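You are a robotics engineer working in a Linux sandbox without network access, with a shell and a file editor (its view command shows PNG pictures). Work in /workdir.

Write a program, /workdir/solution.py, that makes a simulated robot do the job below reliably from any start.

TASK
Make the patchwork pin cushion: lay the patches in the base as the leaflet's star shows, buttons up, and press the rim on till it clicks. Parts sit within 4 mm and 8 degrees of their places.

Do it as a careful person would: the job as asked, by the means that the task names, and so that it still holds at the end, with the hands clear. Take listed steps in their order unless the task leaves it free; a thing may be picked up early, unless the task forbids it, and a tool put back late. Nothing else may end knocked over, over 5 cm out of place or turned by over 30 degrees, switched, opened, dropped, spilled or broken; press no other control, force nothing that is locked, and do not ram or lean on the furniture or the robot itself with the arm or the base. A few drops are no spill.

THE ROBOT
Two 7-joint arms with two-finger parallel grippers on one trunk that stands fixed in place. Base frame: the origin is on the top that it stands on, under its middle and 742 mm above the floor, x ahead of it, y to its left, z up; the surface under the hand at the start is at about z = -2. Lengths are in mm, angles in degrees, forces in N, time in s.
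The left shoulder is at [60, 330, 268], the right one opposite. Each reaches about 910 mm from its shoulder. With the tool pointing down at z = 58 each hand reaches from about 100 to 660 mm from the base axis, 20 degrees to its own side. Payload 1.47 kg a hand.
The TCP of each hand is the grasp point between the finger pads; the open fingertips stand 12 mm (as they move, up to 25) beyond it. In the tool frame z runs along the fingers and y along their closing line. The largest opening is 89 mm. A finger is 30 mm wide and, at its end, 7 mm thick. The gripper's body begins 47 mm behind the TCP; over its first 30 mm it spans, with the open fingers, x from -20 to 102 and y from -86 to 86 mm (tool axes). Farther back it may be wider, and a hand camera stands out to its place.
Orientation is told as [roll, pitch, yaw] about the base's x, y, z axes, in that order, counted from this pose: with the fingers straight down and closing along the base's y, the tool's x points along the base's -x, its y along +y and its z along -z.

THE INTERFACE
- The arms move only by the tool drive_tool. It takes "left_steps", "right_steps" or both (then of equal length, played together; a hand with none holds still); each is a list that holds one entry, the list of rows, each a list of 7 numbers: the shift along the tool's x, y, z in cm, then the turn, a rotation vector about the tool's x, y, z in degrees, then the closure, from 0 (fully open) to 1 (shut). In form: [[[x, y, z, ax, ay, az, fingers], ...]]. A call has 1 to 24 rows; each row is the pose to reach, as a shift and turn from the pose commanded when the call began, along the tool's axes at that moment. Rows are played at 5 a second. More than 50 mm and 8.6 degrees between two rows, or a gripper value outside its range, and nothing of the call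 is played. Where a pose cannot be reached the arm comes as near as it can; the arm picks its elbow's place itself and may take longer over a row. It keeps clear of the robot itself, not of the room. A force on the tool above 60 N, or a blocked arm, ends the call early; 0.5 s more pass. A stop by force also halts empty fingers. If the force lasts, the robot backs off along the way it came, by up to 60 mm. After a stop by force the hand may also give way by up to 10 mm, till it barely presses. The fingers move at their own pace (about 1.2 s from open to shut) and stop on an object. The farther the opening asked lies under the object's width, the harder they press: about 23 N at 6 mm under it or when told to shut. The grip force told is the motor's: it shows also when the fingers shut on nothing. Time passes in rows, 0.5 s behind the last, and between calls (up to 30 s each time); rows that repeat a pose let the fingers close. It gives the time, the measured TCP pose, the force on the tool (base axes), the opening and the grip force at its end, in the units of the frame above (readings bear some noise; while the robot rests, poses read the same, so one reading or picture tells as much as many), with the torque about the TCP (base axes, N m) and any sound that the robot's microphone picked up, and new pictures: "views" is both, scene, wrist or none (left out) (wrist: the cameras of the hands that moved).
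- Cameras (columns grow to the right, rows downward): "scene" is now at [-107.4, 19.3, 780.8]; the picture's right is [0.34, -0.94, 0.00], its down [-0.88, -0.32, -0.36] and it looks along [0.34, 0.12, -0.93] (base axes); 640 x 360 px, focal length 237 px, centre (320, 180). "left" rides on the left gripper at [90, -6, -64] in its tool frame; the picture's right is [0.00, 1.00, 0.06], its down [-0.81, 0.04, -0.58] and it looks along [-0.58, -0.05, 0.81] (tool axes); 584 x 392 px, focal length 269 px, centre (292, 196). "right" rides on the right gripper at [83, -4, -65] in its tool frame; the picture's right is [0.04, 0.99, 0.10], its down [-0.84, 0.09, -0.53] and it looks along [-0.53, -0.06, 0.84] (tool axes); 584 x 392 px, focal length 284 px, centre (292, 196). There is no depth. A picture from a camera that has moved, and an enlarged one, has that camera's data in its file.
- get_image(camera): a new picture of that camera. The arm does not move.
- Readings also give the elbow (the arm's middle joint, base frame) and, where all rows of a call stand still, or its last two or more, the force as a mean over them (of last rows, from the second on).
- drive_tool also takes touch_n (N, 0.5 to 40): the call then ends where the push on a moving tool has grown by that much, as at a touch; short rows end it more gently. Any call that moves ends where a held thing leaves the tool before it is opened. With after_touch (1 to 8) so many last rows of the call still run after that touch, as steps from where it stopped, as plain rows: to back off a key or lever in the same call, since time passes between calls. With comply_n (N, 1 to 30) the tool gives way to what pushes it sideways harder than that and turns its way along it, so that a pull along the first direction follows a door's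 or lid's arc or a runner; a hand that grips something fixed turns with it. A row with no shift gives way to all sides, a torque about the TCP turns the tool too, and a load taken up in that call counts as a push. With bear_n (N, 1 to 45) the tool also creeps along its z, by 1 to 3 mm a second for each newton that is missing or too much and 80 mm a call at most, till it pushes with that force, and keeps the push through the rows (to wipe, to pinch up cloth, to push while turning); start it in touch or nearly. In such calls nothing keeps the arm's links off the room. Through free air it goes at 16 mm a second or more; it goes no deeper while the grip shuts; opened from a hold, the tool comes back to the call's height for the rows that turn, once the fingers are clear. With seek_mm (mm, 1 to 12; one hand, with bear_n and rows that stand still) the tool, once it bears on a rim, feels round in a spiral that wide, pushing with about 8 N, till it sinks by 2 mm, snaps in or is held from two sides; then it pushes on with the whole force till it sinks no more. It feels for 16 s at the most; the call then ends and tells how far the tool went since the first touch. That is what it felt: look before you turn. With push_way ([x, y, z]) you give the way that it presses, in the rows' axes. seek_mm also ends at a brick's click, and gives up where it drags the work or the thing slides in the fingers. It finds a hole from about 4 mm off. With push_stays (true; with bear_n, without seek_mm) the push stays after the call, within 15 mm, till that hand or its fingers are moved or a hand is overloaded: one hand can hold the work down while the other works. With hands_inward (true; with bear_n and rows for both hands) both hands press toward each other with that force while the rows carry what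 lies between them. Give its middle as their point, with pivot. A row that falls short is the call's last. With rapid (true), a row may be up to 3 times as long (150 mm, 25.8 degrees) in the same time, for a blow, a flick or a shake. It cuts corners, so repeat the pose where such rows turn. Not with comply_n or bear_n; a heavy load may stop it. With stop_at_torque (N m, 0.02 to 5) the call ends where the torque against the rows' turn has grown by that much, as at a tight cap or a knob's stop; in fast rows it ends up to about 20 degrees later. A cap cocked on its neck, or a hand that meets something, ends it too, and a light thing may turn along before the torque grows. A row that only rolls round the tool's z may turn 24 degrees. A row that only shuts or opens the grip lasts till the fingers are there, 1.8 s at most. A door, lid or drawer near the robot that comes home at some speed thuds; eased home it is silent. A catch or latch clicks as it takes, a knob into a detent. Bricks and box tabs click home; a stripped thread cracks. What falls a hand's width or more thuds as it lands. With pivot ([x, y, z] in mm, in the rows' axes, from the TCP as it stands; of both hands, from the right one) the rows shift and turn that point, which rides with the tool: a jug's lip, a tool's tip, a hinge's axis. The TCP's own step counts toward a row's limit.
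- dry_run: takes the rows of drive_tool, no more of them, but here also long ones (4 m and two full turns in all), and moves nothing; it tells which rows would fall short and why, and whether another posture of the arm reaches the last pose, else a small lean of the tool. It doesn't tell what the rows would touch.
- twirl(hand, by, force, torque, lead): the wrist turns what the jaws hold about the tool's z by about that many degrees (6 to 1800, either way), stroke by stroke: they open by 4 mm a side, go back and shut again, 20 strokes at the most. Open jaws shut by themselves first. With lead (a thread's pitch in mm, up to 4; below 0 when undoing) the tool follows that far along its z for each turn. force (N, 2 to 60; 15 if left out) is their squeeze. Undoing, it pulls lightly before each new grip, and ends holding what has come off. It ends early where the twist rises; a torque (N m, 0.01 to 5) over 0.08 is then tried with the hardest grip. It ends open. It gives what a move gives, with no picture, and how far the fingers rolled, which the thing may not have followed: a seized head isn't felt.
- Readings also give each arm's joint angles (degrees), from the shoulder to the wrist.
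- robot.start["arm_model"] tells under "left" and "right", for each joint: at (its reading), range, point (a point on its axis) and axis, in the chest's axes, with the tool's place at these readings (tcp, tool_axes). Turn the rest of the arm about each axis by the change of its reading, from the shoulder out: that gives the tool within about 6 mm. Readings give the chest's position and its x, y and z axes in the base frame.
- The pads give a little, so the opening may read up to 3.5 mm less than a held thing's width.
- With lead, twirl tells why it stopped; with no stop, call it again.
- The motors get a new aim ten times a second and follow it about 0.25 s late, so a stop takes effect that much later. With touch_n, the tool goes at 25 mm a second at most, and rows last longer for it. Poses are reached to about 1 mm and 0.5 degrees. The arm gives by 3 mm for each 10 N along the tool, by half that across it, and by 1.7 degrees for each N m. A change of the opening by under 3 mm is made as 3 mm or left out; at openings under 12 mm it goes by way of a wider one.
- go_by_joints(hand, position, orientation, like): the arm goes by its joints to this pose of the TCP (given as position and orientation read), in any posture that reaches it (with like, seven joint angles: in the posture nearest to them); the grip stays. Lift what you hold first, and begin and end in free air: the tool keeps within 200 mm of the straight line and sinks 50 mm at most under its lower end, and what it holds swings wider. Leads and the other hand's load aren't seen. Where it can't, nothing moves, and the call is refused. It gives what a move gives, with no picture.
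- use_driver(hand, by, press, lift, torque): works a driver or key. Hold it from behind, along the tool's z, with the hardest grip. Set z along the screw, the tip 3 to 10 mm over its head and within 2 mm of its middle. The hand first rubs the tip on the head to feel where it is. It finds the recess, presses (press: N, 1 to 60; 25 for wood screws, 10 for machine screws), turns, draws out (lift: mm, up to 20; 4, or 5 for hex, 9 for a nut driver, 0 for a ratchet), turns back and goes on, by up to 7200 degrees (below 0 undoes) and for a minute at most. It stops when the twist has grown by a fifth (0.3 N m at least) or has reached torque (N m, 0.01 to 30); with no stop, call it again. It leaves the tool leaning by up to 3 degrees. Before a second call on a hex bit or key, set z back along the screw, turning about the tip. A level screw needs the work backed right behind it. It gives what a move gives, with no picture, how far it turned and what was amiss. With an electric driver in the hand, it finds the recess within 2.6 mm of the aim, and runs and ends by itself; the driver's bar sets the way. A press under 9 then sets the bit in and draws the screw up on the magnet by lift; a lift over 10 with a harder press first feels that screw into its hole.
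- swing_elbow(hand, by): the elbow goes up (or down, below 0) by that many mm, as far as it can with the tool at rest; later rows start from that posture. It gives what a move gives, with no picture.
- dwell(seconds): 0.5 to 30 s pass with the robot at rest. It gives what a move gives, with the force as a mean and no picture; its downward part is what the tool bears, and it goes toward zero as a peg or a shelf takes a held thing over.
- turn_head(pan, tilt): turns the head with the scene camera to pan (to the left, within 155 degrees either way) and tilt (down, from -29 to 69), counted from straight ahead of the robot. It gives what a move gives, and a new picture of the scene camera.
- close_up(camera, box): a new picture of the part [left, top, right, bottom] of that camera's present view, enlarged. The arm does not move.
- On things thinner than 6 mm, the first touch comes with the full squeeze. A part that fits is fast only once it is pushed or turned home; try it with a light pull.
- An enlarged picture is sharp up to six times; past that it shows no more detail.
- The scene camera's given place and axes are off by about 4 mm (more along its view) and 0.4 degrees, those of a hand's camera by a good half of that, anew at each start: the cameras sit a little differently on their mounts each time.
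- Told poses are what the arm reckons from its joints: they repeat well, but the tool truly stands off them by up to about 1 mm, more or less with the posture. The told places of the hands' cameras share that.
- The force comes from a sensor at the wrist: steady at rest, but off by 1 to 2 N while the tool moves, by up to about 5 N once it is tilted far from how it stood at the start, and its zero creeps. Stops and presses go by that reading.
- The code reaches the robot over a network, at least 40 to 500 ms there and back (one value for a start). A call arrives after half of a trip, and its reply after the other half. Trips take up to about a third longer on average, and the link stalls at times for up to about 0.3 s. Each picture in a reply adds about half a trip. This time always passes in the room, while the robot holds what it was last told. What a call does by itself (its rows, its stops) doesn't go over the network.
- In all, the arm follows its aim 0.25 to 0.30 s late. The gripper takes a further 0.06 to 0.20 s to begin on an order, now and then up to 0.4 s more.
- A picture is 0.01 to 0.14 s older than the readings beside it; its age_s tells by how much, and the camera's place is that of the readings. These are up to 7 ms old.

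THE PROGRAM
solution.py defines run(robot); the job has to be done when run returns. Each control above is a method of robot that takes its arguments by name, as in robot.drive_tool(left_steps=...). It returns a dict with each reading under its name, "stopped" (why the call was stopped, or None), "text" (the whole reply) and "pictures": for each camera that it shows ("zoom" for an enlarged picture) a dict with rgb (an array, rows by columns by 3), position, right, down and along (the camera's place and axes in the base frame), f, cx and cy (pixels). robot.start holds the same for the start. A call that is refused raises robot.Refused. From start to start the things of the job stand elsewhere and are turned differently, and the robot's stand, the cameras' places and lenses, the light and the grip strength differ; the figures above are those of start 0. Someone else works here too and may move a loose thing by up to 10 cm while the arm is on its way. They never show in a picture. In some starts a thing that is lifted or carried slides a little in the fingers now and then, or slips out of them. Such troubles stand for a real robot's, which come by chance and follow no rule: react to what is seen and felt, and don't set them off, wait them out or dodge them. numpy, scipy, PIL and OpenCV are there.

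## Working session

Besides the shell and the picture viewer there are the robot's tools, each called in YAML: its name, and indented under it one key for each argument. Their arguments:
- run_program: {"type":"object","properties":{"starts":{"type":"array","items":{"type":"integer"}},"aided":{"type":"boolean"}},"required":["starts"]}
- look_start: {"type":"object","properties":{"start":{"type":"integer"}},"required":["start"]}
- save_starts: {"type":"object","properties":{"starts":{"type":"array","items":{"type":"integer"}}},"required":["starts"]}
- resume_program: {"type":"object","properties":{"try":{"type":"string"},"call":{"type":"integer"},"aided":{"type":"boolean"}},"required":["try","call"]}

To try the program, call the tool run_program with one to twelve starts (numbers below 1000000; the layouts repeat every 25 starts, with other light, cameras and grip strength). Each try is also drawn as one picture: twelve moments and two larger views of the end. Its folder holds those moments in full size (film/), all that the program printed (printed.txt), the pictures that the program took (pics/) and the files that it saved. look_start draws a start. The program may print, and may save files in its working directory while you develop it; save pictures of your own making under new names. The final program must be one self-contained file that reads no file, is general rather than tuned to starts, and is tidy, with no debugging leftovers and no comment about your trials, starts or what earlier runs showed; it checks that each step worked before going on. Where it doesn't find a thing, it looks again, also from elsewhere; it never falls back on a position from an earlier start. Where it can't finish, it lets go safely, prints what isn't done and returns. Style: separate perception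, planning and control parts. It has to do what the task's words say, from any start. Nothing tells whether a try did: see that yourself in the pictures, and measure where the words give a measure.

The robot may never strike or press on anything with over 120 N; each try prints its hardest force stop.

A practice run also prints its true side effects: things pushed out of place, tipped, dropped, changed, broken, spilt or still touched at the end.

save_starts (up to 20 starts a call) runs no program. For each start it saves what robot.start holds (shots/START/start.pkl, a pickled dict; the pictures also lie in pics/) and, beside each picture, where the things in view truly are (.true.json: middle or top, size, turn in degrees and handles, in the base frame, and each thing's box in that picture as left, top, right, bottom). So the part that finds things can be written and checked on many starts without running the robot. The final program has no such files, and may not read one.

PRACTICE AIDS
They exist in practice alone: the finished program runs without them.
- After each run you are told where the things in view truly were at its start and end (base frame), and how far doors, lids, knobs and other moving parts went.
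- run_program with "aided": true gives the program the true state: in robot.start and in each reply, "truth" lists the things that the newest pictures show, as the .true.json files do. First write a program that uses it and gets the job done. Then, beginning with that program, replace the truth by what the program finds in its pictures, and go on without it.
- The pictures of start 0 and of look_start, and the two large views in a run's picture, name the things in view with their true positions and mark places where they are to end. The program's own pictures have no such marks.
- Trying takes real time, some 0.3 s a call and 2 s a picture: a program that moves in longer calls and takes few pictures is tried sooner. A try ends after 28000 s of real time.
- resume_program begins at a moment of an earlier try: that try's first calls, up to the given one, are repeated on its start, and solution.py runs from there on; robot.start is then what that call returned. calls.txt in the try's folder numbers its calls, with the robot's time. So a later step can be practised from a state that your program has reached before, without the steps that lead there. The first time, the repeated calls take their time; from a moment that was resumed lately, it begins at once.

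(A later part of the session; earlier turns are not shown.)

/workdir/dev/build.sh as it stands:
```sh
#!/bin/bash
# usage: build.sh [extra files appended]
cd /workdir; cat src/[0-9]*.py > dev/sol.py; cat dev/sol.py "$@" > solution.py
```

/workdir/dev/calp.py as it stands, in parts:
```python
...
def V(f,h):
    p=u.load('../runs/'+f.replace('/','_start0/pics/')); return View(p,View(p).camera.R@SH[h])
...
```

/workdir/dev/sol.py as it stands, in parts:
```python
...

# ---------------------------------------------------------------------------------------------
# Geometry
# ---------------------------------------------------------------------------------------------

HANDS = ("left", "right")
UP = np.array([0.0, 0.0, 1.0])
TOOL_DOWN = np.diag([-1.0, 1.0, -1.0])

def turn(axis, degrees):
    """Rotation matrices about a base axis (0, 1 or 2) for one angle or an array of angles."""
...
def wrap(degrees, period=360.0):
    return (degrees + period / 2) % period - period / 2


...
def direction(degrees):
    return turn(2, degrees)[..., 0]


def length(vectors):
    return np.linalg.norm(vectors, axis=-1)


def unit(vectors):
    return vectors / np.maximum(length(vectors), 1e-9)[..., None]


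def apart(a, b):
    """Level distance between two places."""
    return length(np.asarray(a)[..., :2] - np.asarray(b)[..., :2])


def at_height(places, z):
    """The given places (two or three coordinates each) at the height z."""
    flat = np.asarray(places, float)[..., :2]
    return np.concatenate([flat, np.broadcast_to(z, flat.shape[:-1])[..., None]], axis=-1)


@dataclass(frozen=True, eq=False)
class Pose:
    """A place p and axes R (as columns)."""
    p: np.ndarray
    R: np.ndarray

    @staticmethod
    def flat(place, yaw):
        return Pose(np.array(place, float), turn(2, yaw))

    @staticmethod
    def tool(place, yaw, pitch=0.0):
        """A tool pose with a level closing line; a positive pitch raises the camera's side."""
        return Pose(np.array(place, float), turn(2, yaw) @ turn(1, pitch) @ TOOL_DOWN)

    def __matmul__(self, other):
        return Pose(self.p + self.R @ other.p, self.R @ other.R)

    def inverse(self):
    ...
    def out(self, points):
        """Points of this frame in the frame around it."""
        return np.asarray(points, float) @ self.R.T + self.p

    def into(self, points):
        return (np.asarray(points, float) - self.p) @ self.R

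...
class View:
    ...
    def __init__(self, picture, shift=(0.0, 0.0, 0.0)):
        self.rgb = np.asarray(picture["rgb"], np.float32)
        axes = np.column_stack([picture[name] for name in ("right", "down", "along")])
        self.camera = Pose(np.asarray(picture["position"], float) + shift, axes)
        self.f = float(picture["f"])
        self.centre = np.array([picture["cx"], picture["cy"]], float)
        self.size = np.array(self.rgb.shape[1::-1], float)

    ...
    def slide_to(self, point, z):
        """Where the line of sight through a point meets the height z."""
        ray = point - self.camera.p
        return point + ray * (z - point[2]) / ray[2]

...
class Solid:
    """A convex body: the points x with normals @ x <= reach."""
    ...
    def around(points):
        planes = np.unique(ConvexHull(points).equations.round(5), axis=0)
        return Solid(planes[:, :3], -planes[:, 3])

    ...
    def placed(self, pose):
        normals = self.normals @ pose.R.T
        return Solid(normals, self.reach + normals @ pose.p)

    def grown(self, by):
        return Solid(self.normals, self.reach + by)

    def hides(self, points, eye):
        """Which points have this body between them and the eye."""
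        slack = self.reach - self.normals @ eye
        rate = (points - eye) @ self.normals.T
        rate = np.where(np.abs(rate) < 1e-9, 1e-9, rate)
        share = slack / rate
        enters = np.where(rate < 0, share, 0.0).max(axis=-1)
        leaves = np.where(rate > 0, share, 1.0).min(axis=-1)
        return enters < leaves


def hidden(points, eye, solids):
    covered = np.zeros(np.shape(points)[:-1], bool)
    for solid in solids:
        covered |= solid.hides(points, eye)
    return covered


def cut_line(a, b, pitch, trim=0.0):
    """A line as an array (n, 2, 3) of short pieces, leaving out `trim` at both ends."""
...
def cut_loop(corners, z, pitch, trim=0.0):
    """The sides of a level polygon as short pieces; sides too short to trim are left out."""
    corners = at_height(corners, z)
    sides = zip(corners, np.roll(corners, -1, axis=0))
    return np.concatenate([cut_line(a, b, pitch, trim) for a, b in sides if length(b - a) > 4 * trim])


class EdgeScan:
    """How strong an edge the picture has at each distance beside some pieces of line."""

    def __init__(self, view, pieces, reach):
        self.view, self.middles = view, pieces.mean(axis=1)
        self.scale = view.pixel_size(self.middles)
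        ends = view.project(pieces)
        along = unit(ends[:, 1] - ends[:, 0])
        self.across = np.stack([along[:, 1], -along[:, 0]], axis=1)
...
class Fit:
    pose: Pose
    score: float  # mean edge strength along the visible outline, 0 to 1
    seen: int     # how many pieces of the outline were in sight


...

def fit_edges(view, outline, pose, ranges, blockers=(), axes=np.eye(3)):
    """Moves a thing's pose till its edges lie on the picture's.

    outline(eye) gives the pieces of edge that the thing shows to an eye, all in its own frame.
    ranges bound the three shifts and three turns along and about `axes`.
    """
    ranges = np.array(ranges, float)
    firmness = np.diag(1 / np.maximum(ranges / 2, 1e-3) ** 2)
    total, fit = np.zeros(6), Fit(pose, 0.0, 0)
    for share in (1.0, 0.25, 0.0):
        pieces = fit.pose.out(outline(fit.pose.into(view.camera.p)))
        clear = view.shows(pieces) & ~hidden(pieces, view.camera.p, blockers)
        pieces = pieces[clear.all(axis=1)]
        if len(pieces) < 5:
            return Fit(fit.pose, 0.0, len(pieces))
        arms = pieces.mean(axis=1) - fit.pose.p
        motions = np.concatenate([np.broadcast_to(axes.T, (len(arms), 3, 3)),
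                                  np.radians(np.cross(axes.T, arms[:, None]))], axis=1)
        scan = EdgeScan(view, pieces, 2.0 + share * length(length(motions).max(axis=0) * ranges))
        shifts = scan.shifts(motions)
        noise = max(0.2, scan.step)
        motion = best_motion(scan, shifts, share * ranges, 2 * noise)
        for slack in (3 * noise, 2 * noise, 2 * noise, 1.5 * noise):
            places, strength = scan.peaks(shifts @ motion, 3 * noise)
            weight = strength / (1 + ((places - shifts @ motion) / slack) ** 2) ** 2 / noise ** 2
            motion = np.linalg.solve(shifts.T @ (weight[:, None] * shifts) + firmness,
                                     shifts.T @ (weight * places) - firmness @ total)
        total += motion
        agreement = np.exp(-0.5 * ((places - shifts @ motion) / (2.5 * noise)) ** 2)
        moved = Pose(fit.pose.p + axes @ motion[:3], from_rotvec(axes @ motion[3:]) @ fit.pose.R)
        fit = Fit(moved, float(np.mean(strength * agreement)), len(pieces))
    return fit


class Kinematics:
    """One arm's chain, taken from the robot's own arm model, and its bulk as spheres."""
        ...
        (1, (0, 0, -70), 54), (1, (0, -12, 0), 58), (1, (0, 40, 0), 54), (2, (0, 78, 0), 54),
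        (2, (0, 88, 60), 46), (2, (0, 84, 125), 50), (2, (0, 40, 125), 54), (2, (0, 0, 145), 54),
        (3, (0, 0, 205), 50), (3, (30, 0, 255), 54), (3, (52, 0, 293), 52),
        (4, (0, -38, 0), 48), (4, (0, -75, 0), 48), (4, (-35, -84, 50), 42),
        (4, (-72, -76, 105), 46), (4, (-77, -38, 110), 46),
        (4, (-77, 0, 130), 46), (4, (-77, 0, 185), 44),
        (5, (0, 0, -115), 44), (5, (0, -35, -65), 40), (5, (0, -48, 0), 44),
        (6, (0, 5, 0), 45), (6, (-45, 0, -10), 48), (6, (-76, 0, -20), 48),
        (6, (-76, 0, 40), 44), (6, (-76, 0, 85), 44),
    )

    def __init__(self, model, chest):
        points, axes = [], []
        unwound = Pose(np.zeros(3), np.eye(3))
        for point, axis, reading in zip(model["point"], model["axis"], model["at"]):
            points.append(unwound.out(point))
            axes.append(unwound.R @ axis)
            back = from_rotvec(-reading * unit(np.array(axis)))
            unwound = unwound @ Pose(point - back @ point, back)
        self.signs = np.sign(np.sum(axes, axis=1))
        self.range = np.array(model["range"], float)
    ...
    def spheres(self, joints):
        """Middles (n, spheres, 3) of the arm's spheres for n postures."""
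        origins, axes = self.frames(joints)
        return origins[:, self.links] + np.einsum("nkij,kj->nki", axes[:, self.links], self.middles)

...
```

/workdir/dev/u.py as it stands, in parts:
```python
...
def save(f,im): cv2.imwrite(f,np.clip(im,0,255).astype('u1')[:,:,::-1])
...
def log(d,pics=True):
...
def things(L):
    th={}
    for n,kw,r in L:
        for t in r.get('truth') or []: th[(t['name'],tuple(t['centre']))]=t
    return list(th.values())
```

View /workdir/dev/m.png

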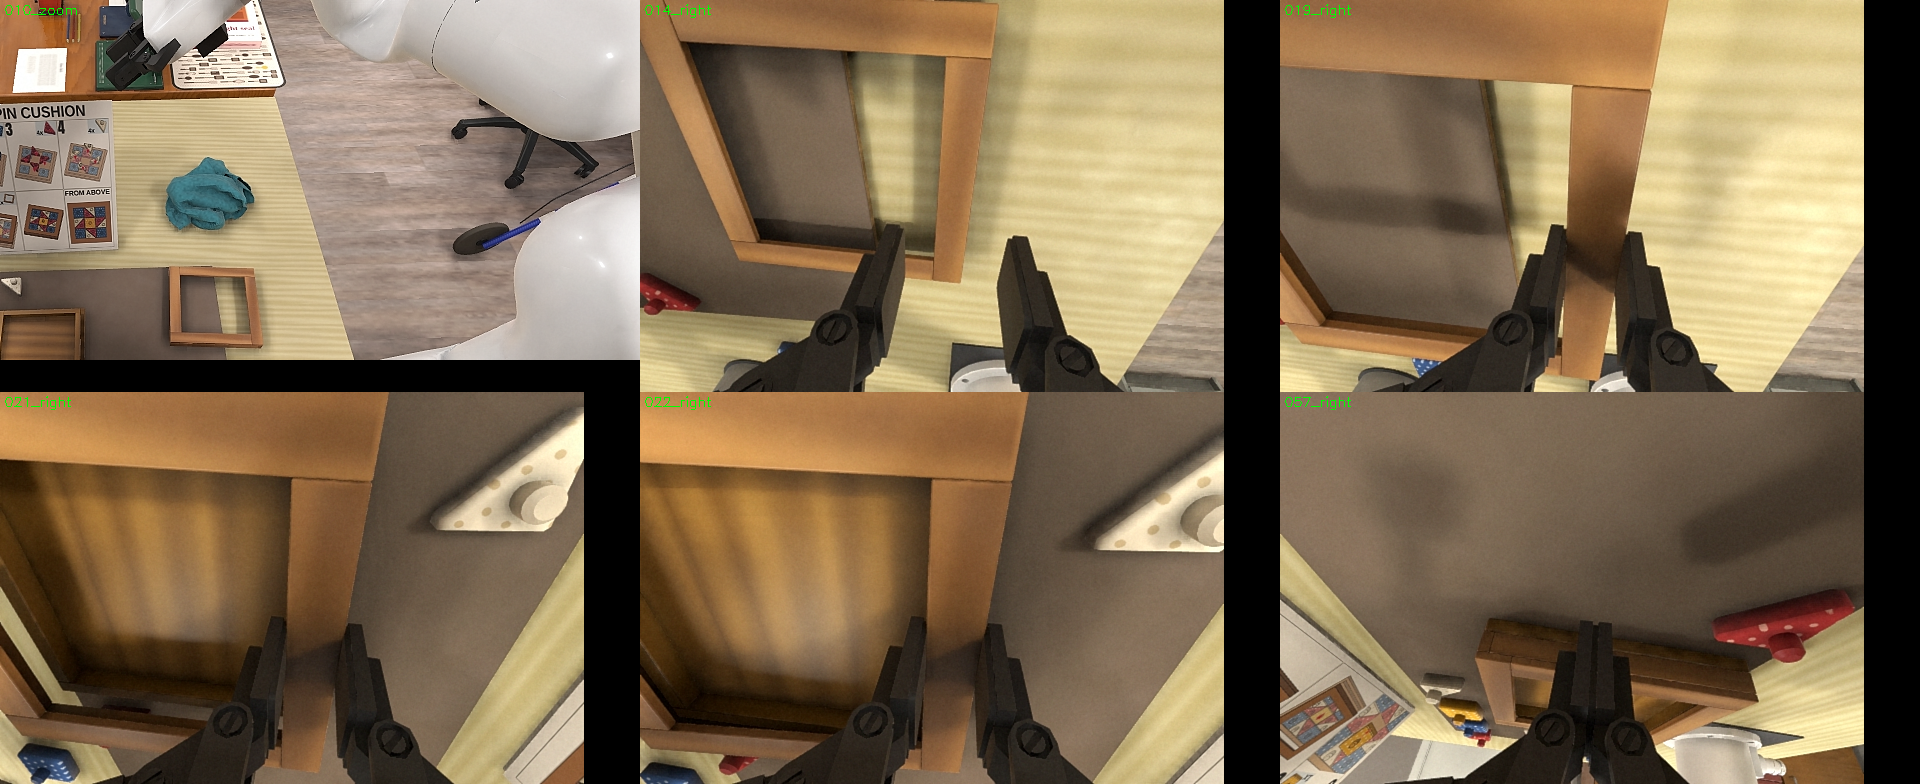

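```bash
cd /workdir && python - <<'E'
import sys; sys.path.insert(0,'dev')
import u,numpy as np,cv2
from sol import *
import os; os.chdir('dev')
from calp import V
T2=Pose.flat(Pose.flat([413,243,6],96).out([-7,-7,0]),141)
ims=[]
for f in ('004/003_zoom','004/004_zoom','004/008_zoom','005/065_zoom','005/068_zoom','005/080_zoom'):
    ims.append(V(f,'left').rgb)
u.save('m.png',np.vstack([np.hstack(ims[:3]),np.hstack(ims[3:])]))
L=u.log('../runs/006_start7')
for t in u.things(L): print({k:v for k,v in t.items() if k in('name','centre','yaw','tilt','foot_top_z')})
E
```

```text
{'name': 'square patch', 'centre': [407.0, -120.0, 19.0], 'yaw': 90.0, 'tilt': 0, 'foot_top_z': [4.0, 35.0]}
{'name': 'square patch', 'centre': [595.0, -305.0, 19.0], 'yaw': 80.0, 'tilt': 0, 'foot_top_z': [4.0, 35.0]}
{'name': 'square patch', 'centre': [399.0, -205.0, 19.0], 'yaw': 89.0, 'tilt': 0, 'foot_top_z': [4.0, 35.0]}
{'name': 'square patch', 'centre': [887.0, 228.0, 11.0], 'yaw': -53.0, 'tilt': 0, 'foot_top_z': [-4.0, 27.0]}
{'name': 'square patch', 'centre': [495.0, -295.0, 19.0], 'yaw': 81.0, 'tilt': 0, 'foot_top_z': [4.0, 35.0]}
{'name': 'three-cornered patch', 'centre': [606.0, -231.0, 15.0], 'yaw': 88.0, 'tilt': 0, 'foot_top_z': [-2.0, 32.0]}
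{'name': 'three-cornered patch', 'centre': [648.0, 157.0, 15.0], 'yaw': 86.0, 'tilt': 0, 'foot_top_z': [-2.0, 32.0]}
{'name': 'three-cornered patch', 'centre': [396.0, -292.0, 15.0], 'yaw': 81.0, 'tilt': 0, 'foot_top_z': [-2.0, 32.0]}
{'name': 'three-cornered patch', 'centre': [507.0, -221.0, 15.0], 'yaw': 89.0, 'tilt': 0, 'foot_top_z': [-2.0, 32.0]}
{'name': 'three-cornered patch', 'centre': [680.0, -121.0, 7.0], 'yaw': 126.0, 'tilt': 0, 'foot_top_z': [-10.0, 24.0]}
{'name': 'three-cornered patch', 'centre': [770.0, 274.0, 7.0], 'yaw': -74.0, 'tilt': 0, 'foot_top_z': [-10.0, 24.0]}
{'name': 'three-cornered patch', 'centre': [504.0, -126.0, 15.0], 'yaw': -98.0, 'tilt': 0, 'foot_top_z': [-2.0, 32.0]}
{'name': 'three-cornered patch', 'centre': [410.0, -30.0, 15.0], 'yaw': -92.0, 'tilt': 0, 'foot_top_z': [-2.0, 32.0]}
{'name': 'cushion rim', 'centre': [478.0, 371.0, 15.0], 'yaw': -93.0, 'tilt': 3, 'foot_top_z': [-2.0, 31.0]}
{'name': 'pin cushion leaflet', 'centre': [240.0, -73.0, 131.0], 'yaw': 85.0, 'tilt': 0, 'foot_top_z': [-2.0, 264.0]}
{'name': 'brown project board', 'centre': [522.0, 24.0, 2.0], 'yaw': 84.0, 'tilt': 0, 'foot_top_z': [-2.0, 6.0]}
{'name': 'teal t-shirt', 'centre': [217.0, 437.0, 26.0]}
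```

View /workdir/dev/m.png

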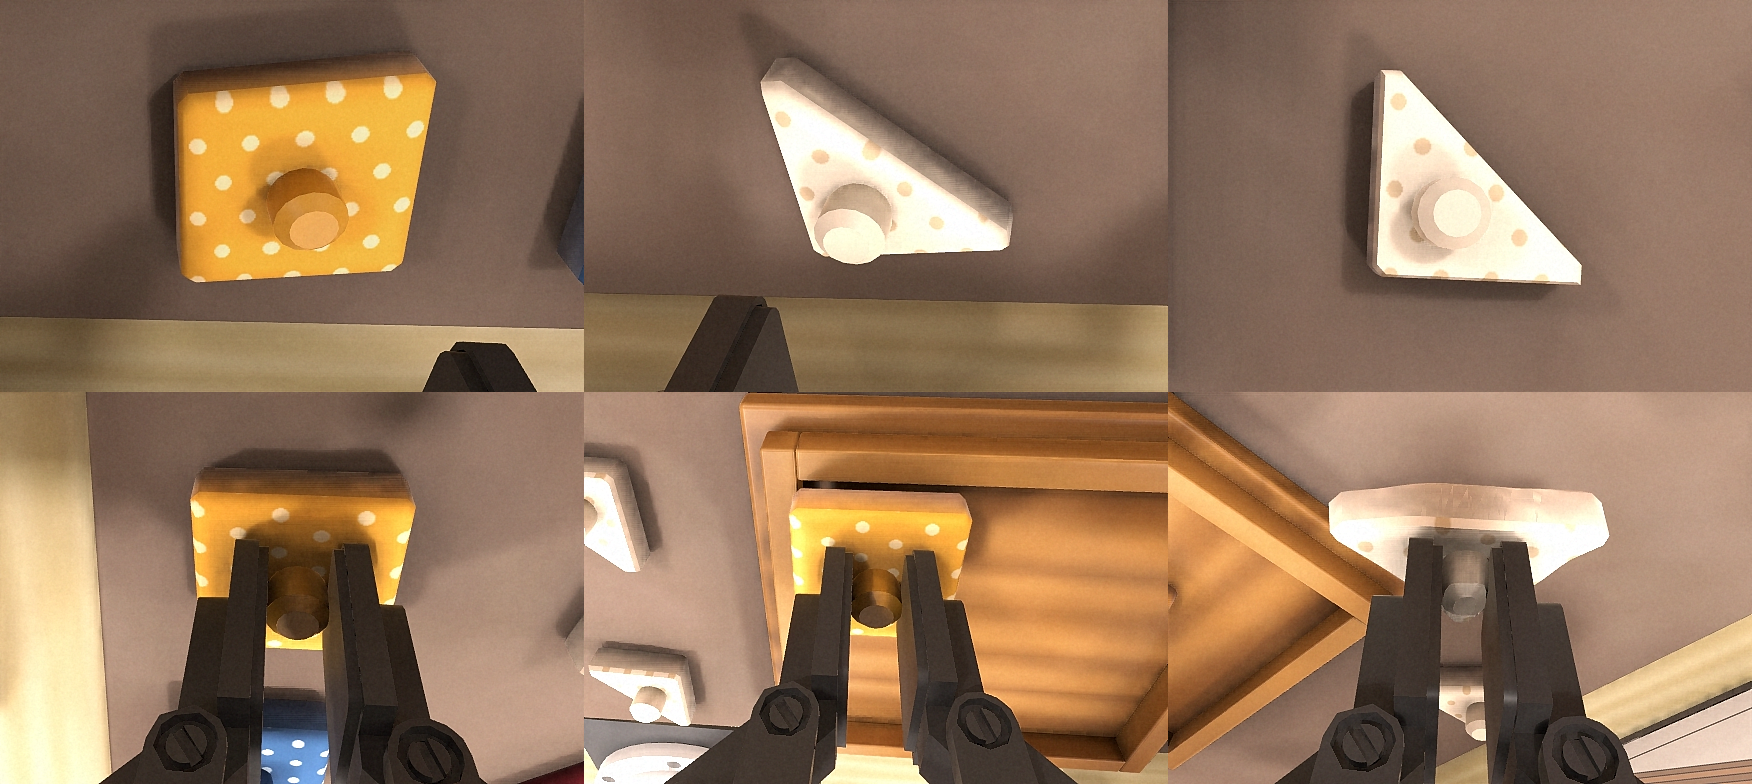

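```bash
cd /workdir && python - <<'E'
import re
s=open('src/22_fit.py').read()
i=s.index('@dataclass(frozen=True, eq=False)\nclass Solid'); j=s.index('class EdgeScan')
open('src/12_solid.py','w').write('\n\n'+s[i:j].rstrip()+'\n')
s='\n\n'+s[j:]
s=s.replace('''def fit_edges(view, outline, pose, ranges, blockers=(), axes=np.eye(3)):
    """Moves a thing's pose till its edges lie on the picture's.

    outline(eye) gives the pieces of edge that the thing shows to an eye, all in its own frame.
    ranges bound the three shifts and three turns along and about `axes`.
''','''def fit_edges(view, shape, pose, ranges, axes=np.eye(3)):
    """Moves a shape from a pose till its edges lie on the picture's.

    The six ranges bound the shifts along `axes` and the turns about them.
''')
s=s.replace('''        pieces = fit.pose.out(outline(fit.pose.into(view.camera.p)))
        clear = view.shows(pieces) & ~hidden(pieces, view.camera.p, blockers)
        pieces = pieces[clear.all(axis=1)]
        if len(pieces) < 5:
            return Fit(fit.pose, 0.0, len(pieces))
''','''        pieces = fit.pose.out(shape.outline(fit.pose.into(view.camera.p)))
        clear = view.shows(pieces).all(axis=1)
        pieces = pieces[clear]
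        if len(pieces) < 5:
            return Fit(fit.pose, 0.0, 0.0)
''')
s=s.replace("fit = Fit(moved, float(np.mean(strength * agreement)), len(pieces))","fit = Fit(moved, float(np.mean(strength * agreement)), float(clear.mean()))")
s=s.replace("    seen: int     # how many pieces of the outline were in sight","    seen: float   # the share of the outline that was in sight").replace("Fit(pose, 0.0, 0)","Fit(pose, 0.0, 0.0)")
open('src/22_fit.py','w').write(s.rstrip()+'\n')
s=open('src/12_solid.py').read()
s=s.replace("slack = self.reach - self.normals @ eye","slack = self.reach - eye @ self.normals.T")
s=s.replace('''def hidden(points, eye, solids):
    covered = np.zeros(np.shape(points)[:-1], bool)
    for solid in solids:
        covered |= solid.hides(points, eye)
''','''@dataclass(frozen=True, eq=False)
class Balls:
    """A body made of spheres."""
    middles: np.ndarray
    radii: np.ndarray

    def hides(self, points, eye):
        rays, offsets = points - eye, self.middles - eye
        along = unit(rays) @ offsets.T
        nearest = np.clip(along, 0.0, length(rays)[..., None])
        return (length(offsets) ** 2 + nearest * (nearest - 2 * along) < self.radii ** 2).any(-1)


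def hidden(points, eye, bodies):
    covered = np.zeros(np.shape(points - eye)[:-1], bool)
    for body in bodies:
        covered |= body.hides(points, eye)
''')
open('src/12_solid.py','w').write(s)
E
cat > src/15_parts.py <<'E'


# ---------------------------------------------------------------------------------------------
# The kit
# ---------------------------------------------------------------------------------------------

BOARD = 8.0         # thickness of the project board
PATCH_TOP = 14.0    # heights over a part's own underside
BUTTON_TOP = 26.0
BASE_FLOOR = 10.0
WALL_TOP = 22.0
RIM_TOP = 20.0
RIM_SEAT = 10.0     # the seated rim's underside over the base's
BUTTON_WIDTH = 14.0
BAR_WIDTH = 21.5    # of the rim's four bars
BAR_MIDDLE = 80.0


@dataclass(frozen=True, eq=False)
class Shape:
    """The look of a part in its own frame, whose origin is on its underside."""
    edges: np.ndarray        # short pieces (n, 2, 3) of its edges
    bulk: tuple              # the solids that it is made of
    period: float = 360.0    # the turn after which it looks the same
    plan: np.ndarray = None  # longer pieces of its level top outline
    face: np.ndarray = None  # points that show its colour

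    def outline(self, eye):
        return self.edges[~hidden(self.edges.mean(axis=1), eye, self.bulk)]

    @property
    def radius(self):
        return float(length(self.edges[..., :2]).max())


def square(half):
    return half * np.array([[1.0, 1.0], [-1.0, 1.0], [-1.0, -1.0], [1.0, -1.0]])


def circle(radius, count=12):
    return radius * direction(np.arange(count) * 360.0 / count)[:, :2]


def frame_bars(inner, outer, heights):
    bar = Solid.box((inner, outer), (-outer, outer), heights).grown(-0.3)
    return tuple(bar.placed(Pose.flat(np.zeros(3), yaw)) for yaw in (0, 90, 180, 270))


def patch_shape(corners, period):
    """A padded prism with its button over the origin."""
    button = circle(BUTTON_WIDTH / 2 * 1.02)
    edges = [cut_loop(corners, 12.0, 9.0, 1.5), cut_loop(corners, 2.4, 9.0, 1.5),
             cut_loop(button, 23.4, 9.0), cut_loop(circle(4.7, 8), BUTTON_TOP, 9.0)]
    body = Solid.around(np.concatenate([at_height(0.99 * corners, z) for z in (0.0, 11.9)]))
    knob = Solid.around(np.concatenate([at_height(button, z) for z in (12.0, 23.2)]))
    face = cut_loop(0.8 * corners, PATCH_TOP, 3.0)[:, 0]
    return Shape(np.concatenate(edges), (body, knob), period, cut_loop(corners, 12.0, 18.0, 2.0), face)


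def base_shape():
    loops = ((90.5, 9.3), (82.5, 21.8), (73.0, 21.8), (73.0, BASE_FLOOR))
    edges = np.concatenate([cut_loop(square(half), z, 20.0, 4.0) for half, z in loops])
    plan = np.concatenate([cut_loop(square(half), 18.0, 28.0, 4.0) for half in (90.0, 73.0)])
    return Shape(edges, frame_bars(73.0, 82.5, (0.0, 21.8)), 90.0, plan,
                 cut_loop(square(78.0), WALL_TOP, 10.0)[:, 0])


def rim_shape():
    loops = ((90.5, 19.7), (69.3, 19.7))
    edges = np.concatenate([cut_loop(square(half), z, 16.0, 3.0) for half, z in loops])
    plan = np.concatenate([cut_loop(square(half), 18.0, 28.0, 4.0) for half, _ in loops])
    bulk = frame_bars(69.3, 90.5, (12.0, 19.7)) + frame_bars(83.0, 90.5, (0.0, 19.7))
    return Shape(edges, bulk, 90.0, plan, cut_loop(square(BAR_MIDDLE), RIM_TOP, 10.0)[:, 0])


def leaflet_shape():
    """A sheet that faces -y and leans on two ribs over a foot plate."""
    sheet = np.array([[-210, -95, 2], [210, -95, 2], [210, 30, 264], [-210, 30, 264]], float)
    lines = list(zip(sheet, np.roll(sheet, -1, axis=0))) + [((-210, 96, 2), (210, 96, 2))]
    for side in (-1, 1):
        lines += [((210 * side, -95, 2), (210 * side, 96, 2)),
                  ((126 * side, 90, 2), (126 * side, 10, 210))]
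    edges = np.concatenate([cut_line(a, b, 50.0, 5.0) for a, b in lines])
    slab = Solid.around(np.concatenate([sheet + 2 * UP, sheet - 2 * UP])).grown(-0.5)
    return Shape(edges, (slab,))


SQUARE = patch_shape(np.concatenate([[[23.6, -21.1], [23.6, 21.1]] @ turn(2, yaw)[:2, :2].T
                                     for yaw in (0, 90, 180, 270)]), 90.0)
# A triangle's x points from its button to its long side.
TRIANGLE = patch_shape(np.array([[13.5, -27.5], [13.5, 27.5], [10.7, 30.3], [-18.0, 1.6],
                                 [-18.0, -1.6], [10.7, -30.3]]), 360.0)
SHAPES = {"blue": SQUARE, "yellow": SQUARE, "red": TRIANGLE, "cream": TRIANGLE,
          "base": base_shape(), "rim": rim_shape(), "leaflet": leaflet_shape()}


def four_round(x, y, yaw):
    """A place on the base's floor and its three copies round the middle."""
    place = Pose.flat((x, y, BASE_FLOOR), yaw)
    return [Pose.flat(np.zeros(3), quarter) @ place for quarter in (0, 90, 180, 270)]


# The leaflet's star, in the leaflet's order: places in the base's frame.
STAR = {"blue": four_round(48.4, 48.4, 0.0),
        "red": four_round(-10.0, 38.6, 45.0),
        "cream": four_round(10.0, 58.3, 225.0),
        "yellow": [Pose.flat((0.0, 0.0, BASE_FLOOR), 0.0)]}
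KIT = {"base": 1, "rim": 1, **{kind: len(places) for kind, places in STAR.items()}}


@dataclass(eq=False)
class Part:
    """A part as last seen; `place` is its place in the base's frame once it lies there."""
    kind: str
    pose: Pose
    score: float = 1.0
    place: Pose = None

    @property
    def shape(self):
        return SHAPES[self.kind]

    def bulk(self):
        return [solid.placed(self.pose).grown(1.0) for solid in self.shape.bulk]
E
cat > src/20_view.py <<'E'


# ---------------------------------------------------------------------------------------------
# Perception
# ---------------------------------------------------------------------------------------------

@dataclass(frozen=True, eq=False)
class View:
    """A picture, its camera, and the bodies known to stand in its way."""
    rgb: np.ndarray
    camera: Pose
    f: float
    centre: np.ndarray
    blockers: tuple = ()

    @staticmethod
    def of(picture):
        axes = np.column_stack([picture[name] for name in ("right", "down", "along")])
        return View(np.asarray(picture["rgb"], np.float32),
                    Pose(np.asarray(picture["position"], float), axes),
                    float(picture["f"]), np.array([picture["cx"], picture["cy"]], float))

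    @property
    def size(self):
        return np.array(self.rgb.shape[1::-1], float)

    def behind(self, bodies):
        return replace(self, blockers=self.blockers + tuple(bodies))

    def project(self, points):
        local = self.camera.into(points)
        return self.centre + self.f * local[..., :2] / np.maximum(local[..., 2:], 1.0)

    def shows(self, points):
        pixels = self.project(points)
        inside = ((pixels > 2.0) & (pixels < self.size - 2.0)).all(axis=-1)
        return inside & ~hidden(points, self.camera.p, self.blockers)

    def pixel_size(self, points):
        return np.maximum(self.camera.into(points)[..., 2], 1.0) / self.f

    def sample(self, pixels):
        grid = np.clip(pixels - 0.5, -1e4, 1e4).astype(np.float32).reshape(len(pixels), -1, 2)
        colours = cv2.remap(self.rgb, grid, None, cv2.INTER_LINEAR, borderMode=cv2.BORDER_REPLICATE)
        return colours.reshape(pixels.shape[:-1] + (3,))

    def colour(self, points):
        """The usual colour at those of the points that are in sight."""
        shown = points[self.shows(points)]
        return np.median(self.sample(self.project(shown)), axis=0) if len(shown) else np.zeros(3)

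    def slide_to(self, point, z):
        """Where the line of sight through a point meets the height z."""
        ray = point - self.camera.p
        return point + ray * (z - point[2]) / ray[2]

    def box(self, points):
        """The part of the picture that holds these points."""
        pixels = self.project(points).reshape(-1, 2)
        low = np.clip(np.floor(pixels.min(axis=0)), 0, self.size - 40)
        high = np.clip(np.ceil(pixels.max(axis=0)), low + 40, self.size)
        return [int(v) for v in (*low, *high)]
E
cat > src/24_find.py <<'E'


EDGE_BINS = 24
TABLE = ((-160.0, 1040.0), (-720.0, 720.0))  # where on the top parts are looked for


def level_grid(xs, ys, step, z):
    rows, columns = np.meshgrid(np.arange(*xs, step), np.arange(*ys, step), indexing="ij")
    return np.stack([rows, columns, np.full_like(rows, z)], axis=-1)


def edge_maps(image, run):
    """For each of EDGE_BINS directions, how well a straight edge `run` pixels long shows (0 to 1).

    Directions count from the array's first axis towards its second.
    """
    half = int(run / 2) + 3
    rows, columns = np.mgrid[-half:half + 1, -half:half + 1]
    level = cv2.blur(length(image), (2 * half + 1,) * 2) + 60.0
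    maps = []
    for c, s, _ in direction(np.arange(EDGE_BINS) * 180.0 / EDGE_BINS):
        along, across = rows * c + columns * s, columns * c - rows * s
        kernel = across * np.exp(-0.6 * across ** 2) * np.clip(run / 2 + 0.5 - np.abs(along), 0, 1)
        maps.append(length(cv2.filter2D(image, -1, kernel / np.abs(kernel).sum())))
    maps = np.array(maps)
    return maps / (maps + 0.015 * level + np.roll(maps, EDGE_BINS // 2, axis=0))


def edge_bin(vectors):
    angles = np.arctan2(vectors[..., 1], vectors[..., 0])
    return np.rint(angles / np.pi * EDGE_BINS).astype(int) % EDGE_BINS


class PlanView:
    """A view redrawn from above on the level z, with its straight edges."""

    STEP = 1.5

    def __init__(self, view, z, xs, ys):
        self.points = level_grid(xs, ys, self.STEP, z)
        coarse = view.shows(self.points[::3, ::3]).astype(np.uint8)
        self.shown = cv2.resize(coarse, self.points.shape[1::-1]) > 0
        shrink = self.STEP / np.median(view.pixel_size(self.points))
        smooth = replace(view, rgb=cv2.GaussianBlur(view.rgb, (0, 0), np.clip(0.35 * shrink, 0.3, 3)))
        self.rgb = smooth.sample(view.project(self.points))
        maps = np.where(self.shown, edge_maps(self.rgb, 20.0 / self.STEP), np.float32(0.4))
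        self.edges = [cv2.blur(cv2.dilate(m, np.ones((3, 3))), (3, 3)) for m in maps]

    def sightings(self, shape, least, most):
        """The poses at which a shape's top outline is best matched."""
        pad = int(shape.radius / self.STEP) + 2
        edges = [np.log(np.pad(m, pad, constant_values=0.4) + 0.01) for m in self.edges]
        rows, columns = self.shown.shape
        yaws = np.arange(0.0, shape.period, 7.5 if shape.radius < 50 else 2.5)
        merits = np.zeros((len(yaws), rows, columns), np.float32)
        for merit, yaw in zip(merits, yaws):
            pieces = shape.plan @ turn(2, yaw).T
            spots = np.rint(pieces.mean(axis=1) / self.STEP).astype(int) + pad
            for (i, j, _), k in zip(spots, edge_bin(pieces[:, 1] - pieces[:, 0])):
                merit += edges[k][i:i + rows, j:j + columns]
        best = np.exp(merits.max(axis=0) / len(shape.plan)) * self.shown
        peaks = np.argwhere((best > least) & (best == ndimage.maximum_filter(best, 9)))
        peaks = sorted(map(tuple, peaks), key=lambda peak: -best[peak])[:most]
        return [(Pose.flat(self.points[i, j] - shape.plan[0, 0, 2] * UP, yaws[merits[:, i, j].argmax()]), best[i,j])
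                for i, j in peaks]
E
python - <<'E'
s=open('/workdir/src/40_kin.py').read()
s='''

# ---------------------------------------------------------------------------------------------
# Planning
# ---------------------------------------------------------------------------------------------

'''+s.strip()+'\n'
s=s.replace("""(6, (-76, 0, 85), 44),
""","""(6, (-76, 0, 85), 44),
        (7, (0, 0, -125), 48), (7, (0, 25, -90), 40), (7, (0, -25, -90), 40),
        (7, (55, 0, -115), 32), (7, (80, 22, -75), 30), (7, (80, -22, -75), 30),
        (7, (0, 32, -45), 26), (7, (0, -32, -45), 26), (7, (0, 0, -5), 34),
""")
open('/workdir/src/40_kin.py','w').write(s)
E
dev/build.sh; cat > dev/tl.py <<'E'
from sol import *
import u
from head import ori
np.set_printoptions(precision=1,suppress=True,linewidth=200)
def true_part(t):
    c=np.array(t['centre'],float); n=t['name']
    if 'square' in n: return 'sq',Pose.flat(c-13*UP,t['yaw'])
    if 'three' in n: return 'tr',Pose.flat(Pose.flat(c-9*UP,t['yaw']).out([-4.5,-4.5,0]),t['yaw']+45)
    if 'rim' in n: return 'rim',Pose.flat(c-10*UP,t['yaw'])
    if 'cushion base' in n: return 'base',Pose.flat(c-11*UP,t['yaw'])
    if 'leaflet' in n: return 'leaflet',Pose.flat(c-133*UP,t['yaw'])
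    if 'board' in n: return 'board',Pose.flat(c-4*UP,t['yaw'])
    return n,Pose.flat(c,0)
def balls(L,r,hands=HANDS,grow=4):
    B=[]
    for h in hands:
        K=Kinematics(L[0][2]['arm_model'][h],L[0][2]['chest position']); B.append(Balls(K.spheres(r[h+'_joint angles'])[0],K.radii+grow))
    return B
def draw(im,v,shape,pose,col=(0,255,0),s=1):
    P=pose.out(shape.outline(pose.into(v.camera.p))); P=P[v.shows(P).all(1)]
    for a,b in ((v.project(P)*s-.5)*16).astype(int): cv2.line(im,tuple(a),tuple(b),col,1,cv2.LINE_AA,4)
E
cat > dev/t1.py <<'E'
from tl import *
import time,sys
for s in map(int,sys.argv[1:]):
    L=u.log(f'../runs/006_start{s}'); T=[true_part(t) for t in u.things(L)]; r=L[4][2]
    B=balls(L,r)+[b for k,p in T if k=='leaflet' for b in Part('leaflet',p).bulk()]
    good={};bad=[]; t0=time.time()
    for i in range(4,11):
        v=View.of(list(L[i][2]['pictures'].values())[0]).behind(B)
        g=level_grid(*TABLE,20,10); g=g[v.shows(g)]; pv=PlanView(v,14,*[(g[:,k].min()-20,g[:,k].max()+20) for k in(0,1)])
        for name,sh in (('sq',SQUARE),('tr',TRIANGLE),('base',SHAPES['base']),('rim',SHAPES['rim'])):
            if i==4 and sh.radius<50: continue
            for rank,(P,m) in enumerate(pv.sightings(sh,.45,25 if sh.radius<50 else 3)):
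                f=fit_edges(v,sh,P,[4,4,.1,0,0,6] if sh.radius<50 else [5,5,10,2,2,2])
                c=v.colour(f.pose.out(sh.face))
                hit=[j for j,(k,p) in enumerate(T) if k==name and apart(p.p,f.pose.p)<32 and abs(wrap(p.yaw-f.pose.yaw,sh.period))<12]
                e=(name,i,rank,P.p[:2].round(),round(float(m),2),round(f.score,2),round(f.seen,2),c.round())
                if hit: good.setdefault(hit[0],[]).append(e)
                else: bad.append(e)
    print('start',s,round(time.time()-t0,1),'missed',[(k,p.p) for j,(k,p) in enumerate(T) if j not in good and k in('sq','tr','base','rim')])
    for e in sorted((max(g,key=lambda e:e[5]*e[6]) for g in good.values()),key=lambda e:e[5])[:4]: print('  +',*e)
    for e in sorted(bad,key=lambda e:-e[5]*e[6])[:5]: print('  -',*e)
E
cd dev; python t1.py 0 5 7 11
```

```text
start 0 9.6 missed [('sq', array([293., 495.,   6.])), ('tr', array([387.6, 509.6,   6. ])), ('tr', array([286. , 423.9,   6. ])), ('sq', array([193., 492.,   6.])), ('tr', array([187.1, 421. ,   6. ]))]
  + tr 5 0 [ -10. -193.] 0.91 0.58 1.0 [250. 234. 210.]
  + tr 5 1 [203.  26.] 0.9 0.59 1.0 [136.  44.  53.]
  + tr 8 2 [423. 236.] 0.94 0.61 1.0 [199. 184. 165.]
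  + sq 5 0 [ 86. -88.] 0.86 0.64 1.0 [ 68. 102. 152.]
  - rim 4 1 [268. 169.] 0.8 0.69 1.0 [113.  75.  47.]
  - base 4 1 [ 374. -188.] 0.8 0.6 1.0 [142.  95.  65.]
  - rim 4 2 [250. 168.] 0.72 0.58 1.0 [91. 66. 52.]
  - tr 9 6 [ 726. -283.] 0.75 0.57 1.0 [56. 86. 90.]
  - rim 8 0 [267. 168.] 0.78 0.68 0.83 [82. 51. 23.]
start 5 9.4 missed [('sq', array([310., 480.,   7.])), ('tr', array([291.8, 410.8,   7. ])), ('tr', array([222.8, 396.2,  -1. ]))]
  + tr 6 0 [244.  30.] 0.86 0.52 1.0 [124.  45.  46.]
  + tr 5 0 [132. -78.] 0.9 0.56 1.0 [181. 164. 140.]
  + sq 5 0 [ 108. -211.] 0.86 0.57 1.0 [ 52.  71. 101.]
  + tr 8 1 [494. 202.] 0.94 0.57 1.0 [194. 177. 152.]
  - rim 4 1 [330. 158.] 0.75 0.67 1.0 [130.  85.  43.]
  - rim 8 0 [330. 158.] 0.84 0.67 1.0 [116.  74.  34.]
  - base 4 0 [ 438. -137.] 0.77 0.56 1.0 [156. 106.  76.]
  - tr 8 6 [498. 370.] 0.83 0.55 1.0 [ 68.  94. 128.]
  - tr 8 8 [422. 462.] 0.8 0.55 1.0 [ 60.  76. 103.]
start 7 9.0 missed []
  + tr 10 0 [776. 278.] 0.88 0.63 1.0 [178. 161. 135.]
  + tr 10 1 [662. 156.] 0.83 0.65 1.0 [135.  50.  32.]
  + sq 9 0 [ 606. -306.] 0.87 0.66 1.0 [ 59.  73. 116.]
  + sq 7 2 [ 506. -296.] 0.87 0.67 1.0 [ 60.  74. 117.]
  - rim 4 2 [572.  25.] 0.73 0.69 1.0 [75. 51. 32.]
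  - base 4 0 [572.  24.] 0.77 0.68 1.0 [91. 64. 40.]
  - tr 10 6 [890. 214.] 0.78 0.61 1.0 [ 54.  66. 101.]
  - base 4 2 [477. 378.] 0.73 0.58 1.0 [110.  73.  53.]
  - base 4 1 [492. 378.] 0.77 0.57 1.0 [118.  82.  63.]
start 11 9.2 missed [('sq', array([ 296., -428.,    1.]))]
  + tr 5 0 [ 184. -268.] 0.89 0.57 1.0 [210.  63.  44.]
  + sq 5 2 [ 238. -343.] 0.78 0.6 0.86 [ 68.  87. 134.]
  + tr 9 9 [ 865. -192.] 0.79 0.6 1.0 [235. 202. 158.]
  + tr 7 3 [ 352. -402.] 0.88 0.62 1.0 [208.  62.  43.]
  - base 7 0 [ 530. -218.] 0.83 0.81 0.95 [182. 120.  81.]
  - base 4 1 [752.  -0.] 0.83 0.7 1.0 [175. 123.  72.]
  - base 4 0 [ 534. -226.] 0.85 0.68 1.0 [184. 130.  96.]
  - rim 4 1 [ 536. -222.] 0.82 0.68 1.0 [134.  86.  48.]
  - base 4 2 [738.   1.] 0.76 0.67 1.0 [184. 129.  83.]
```

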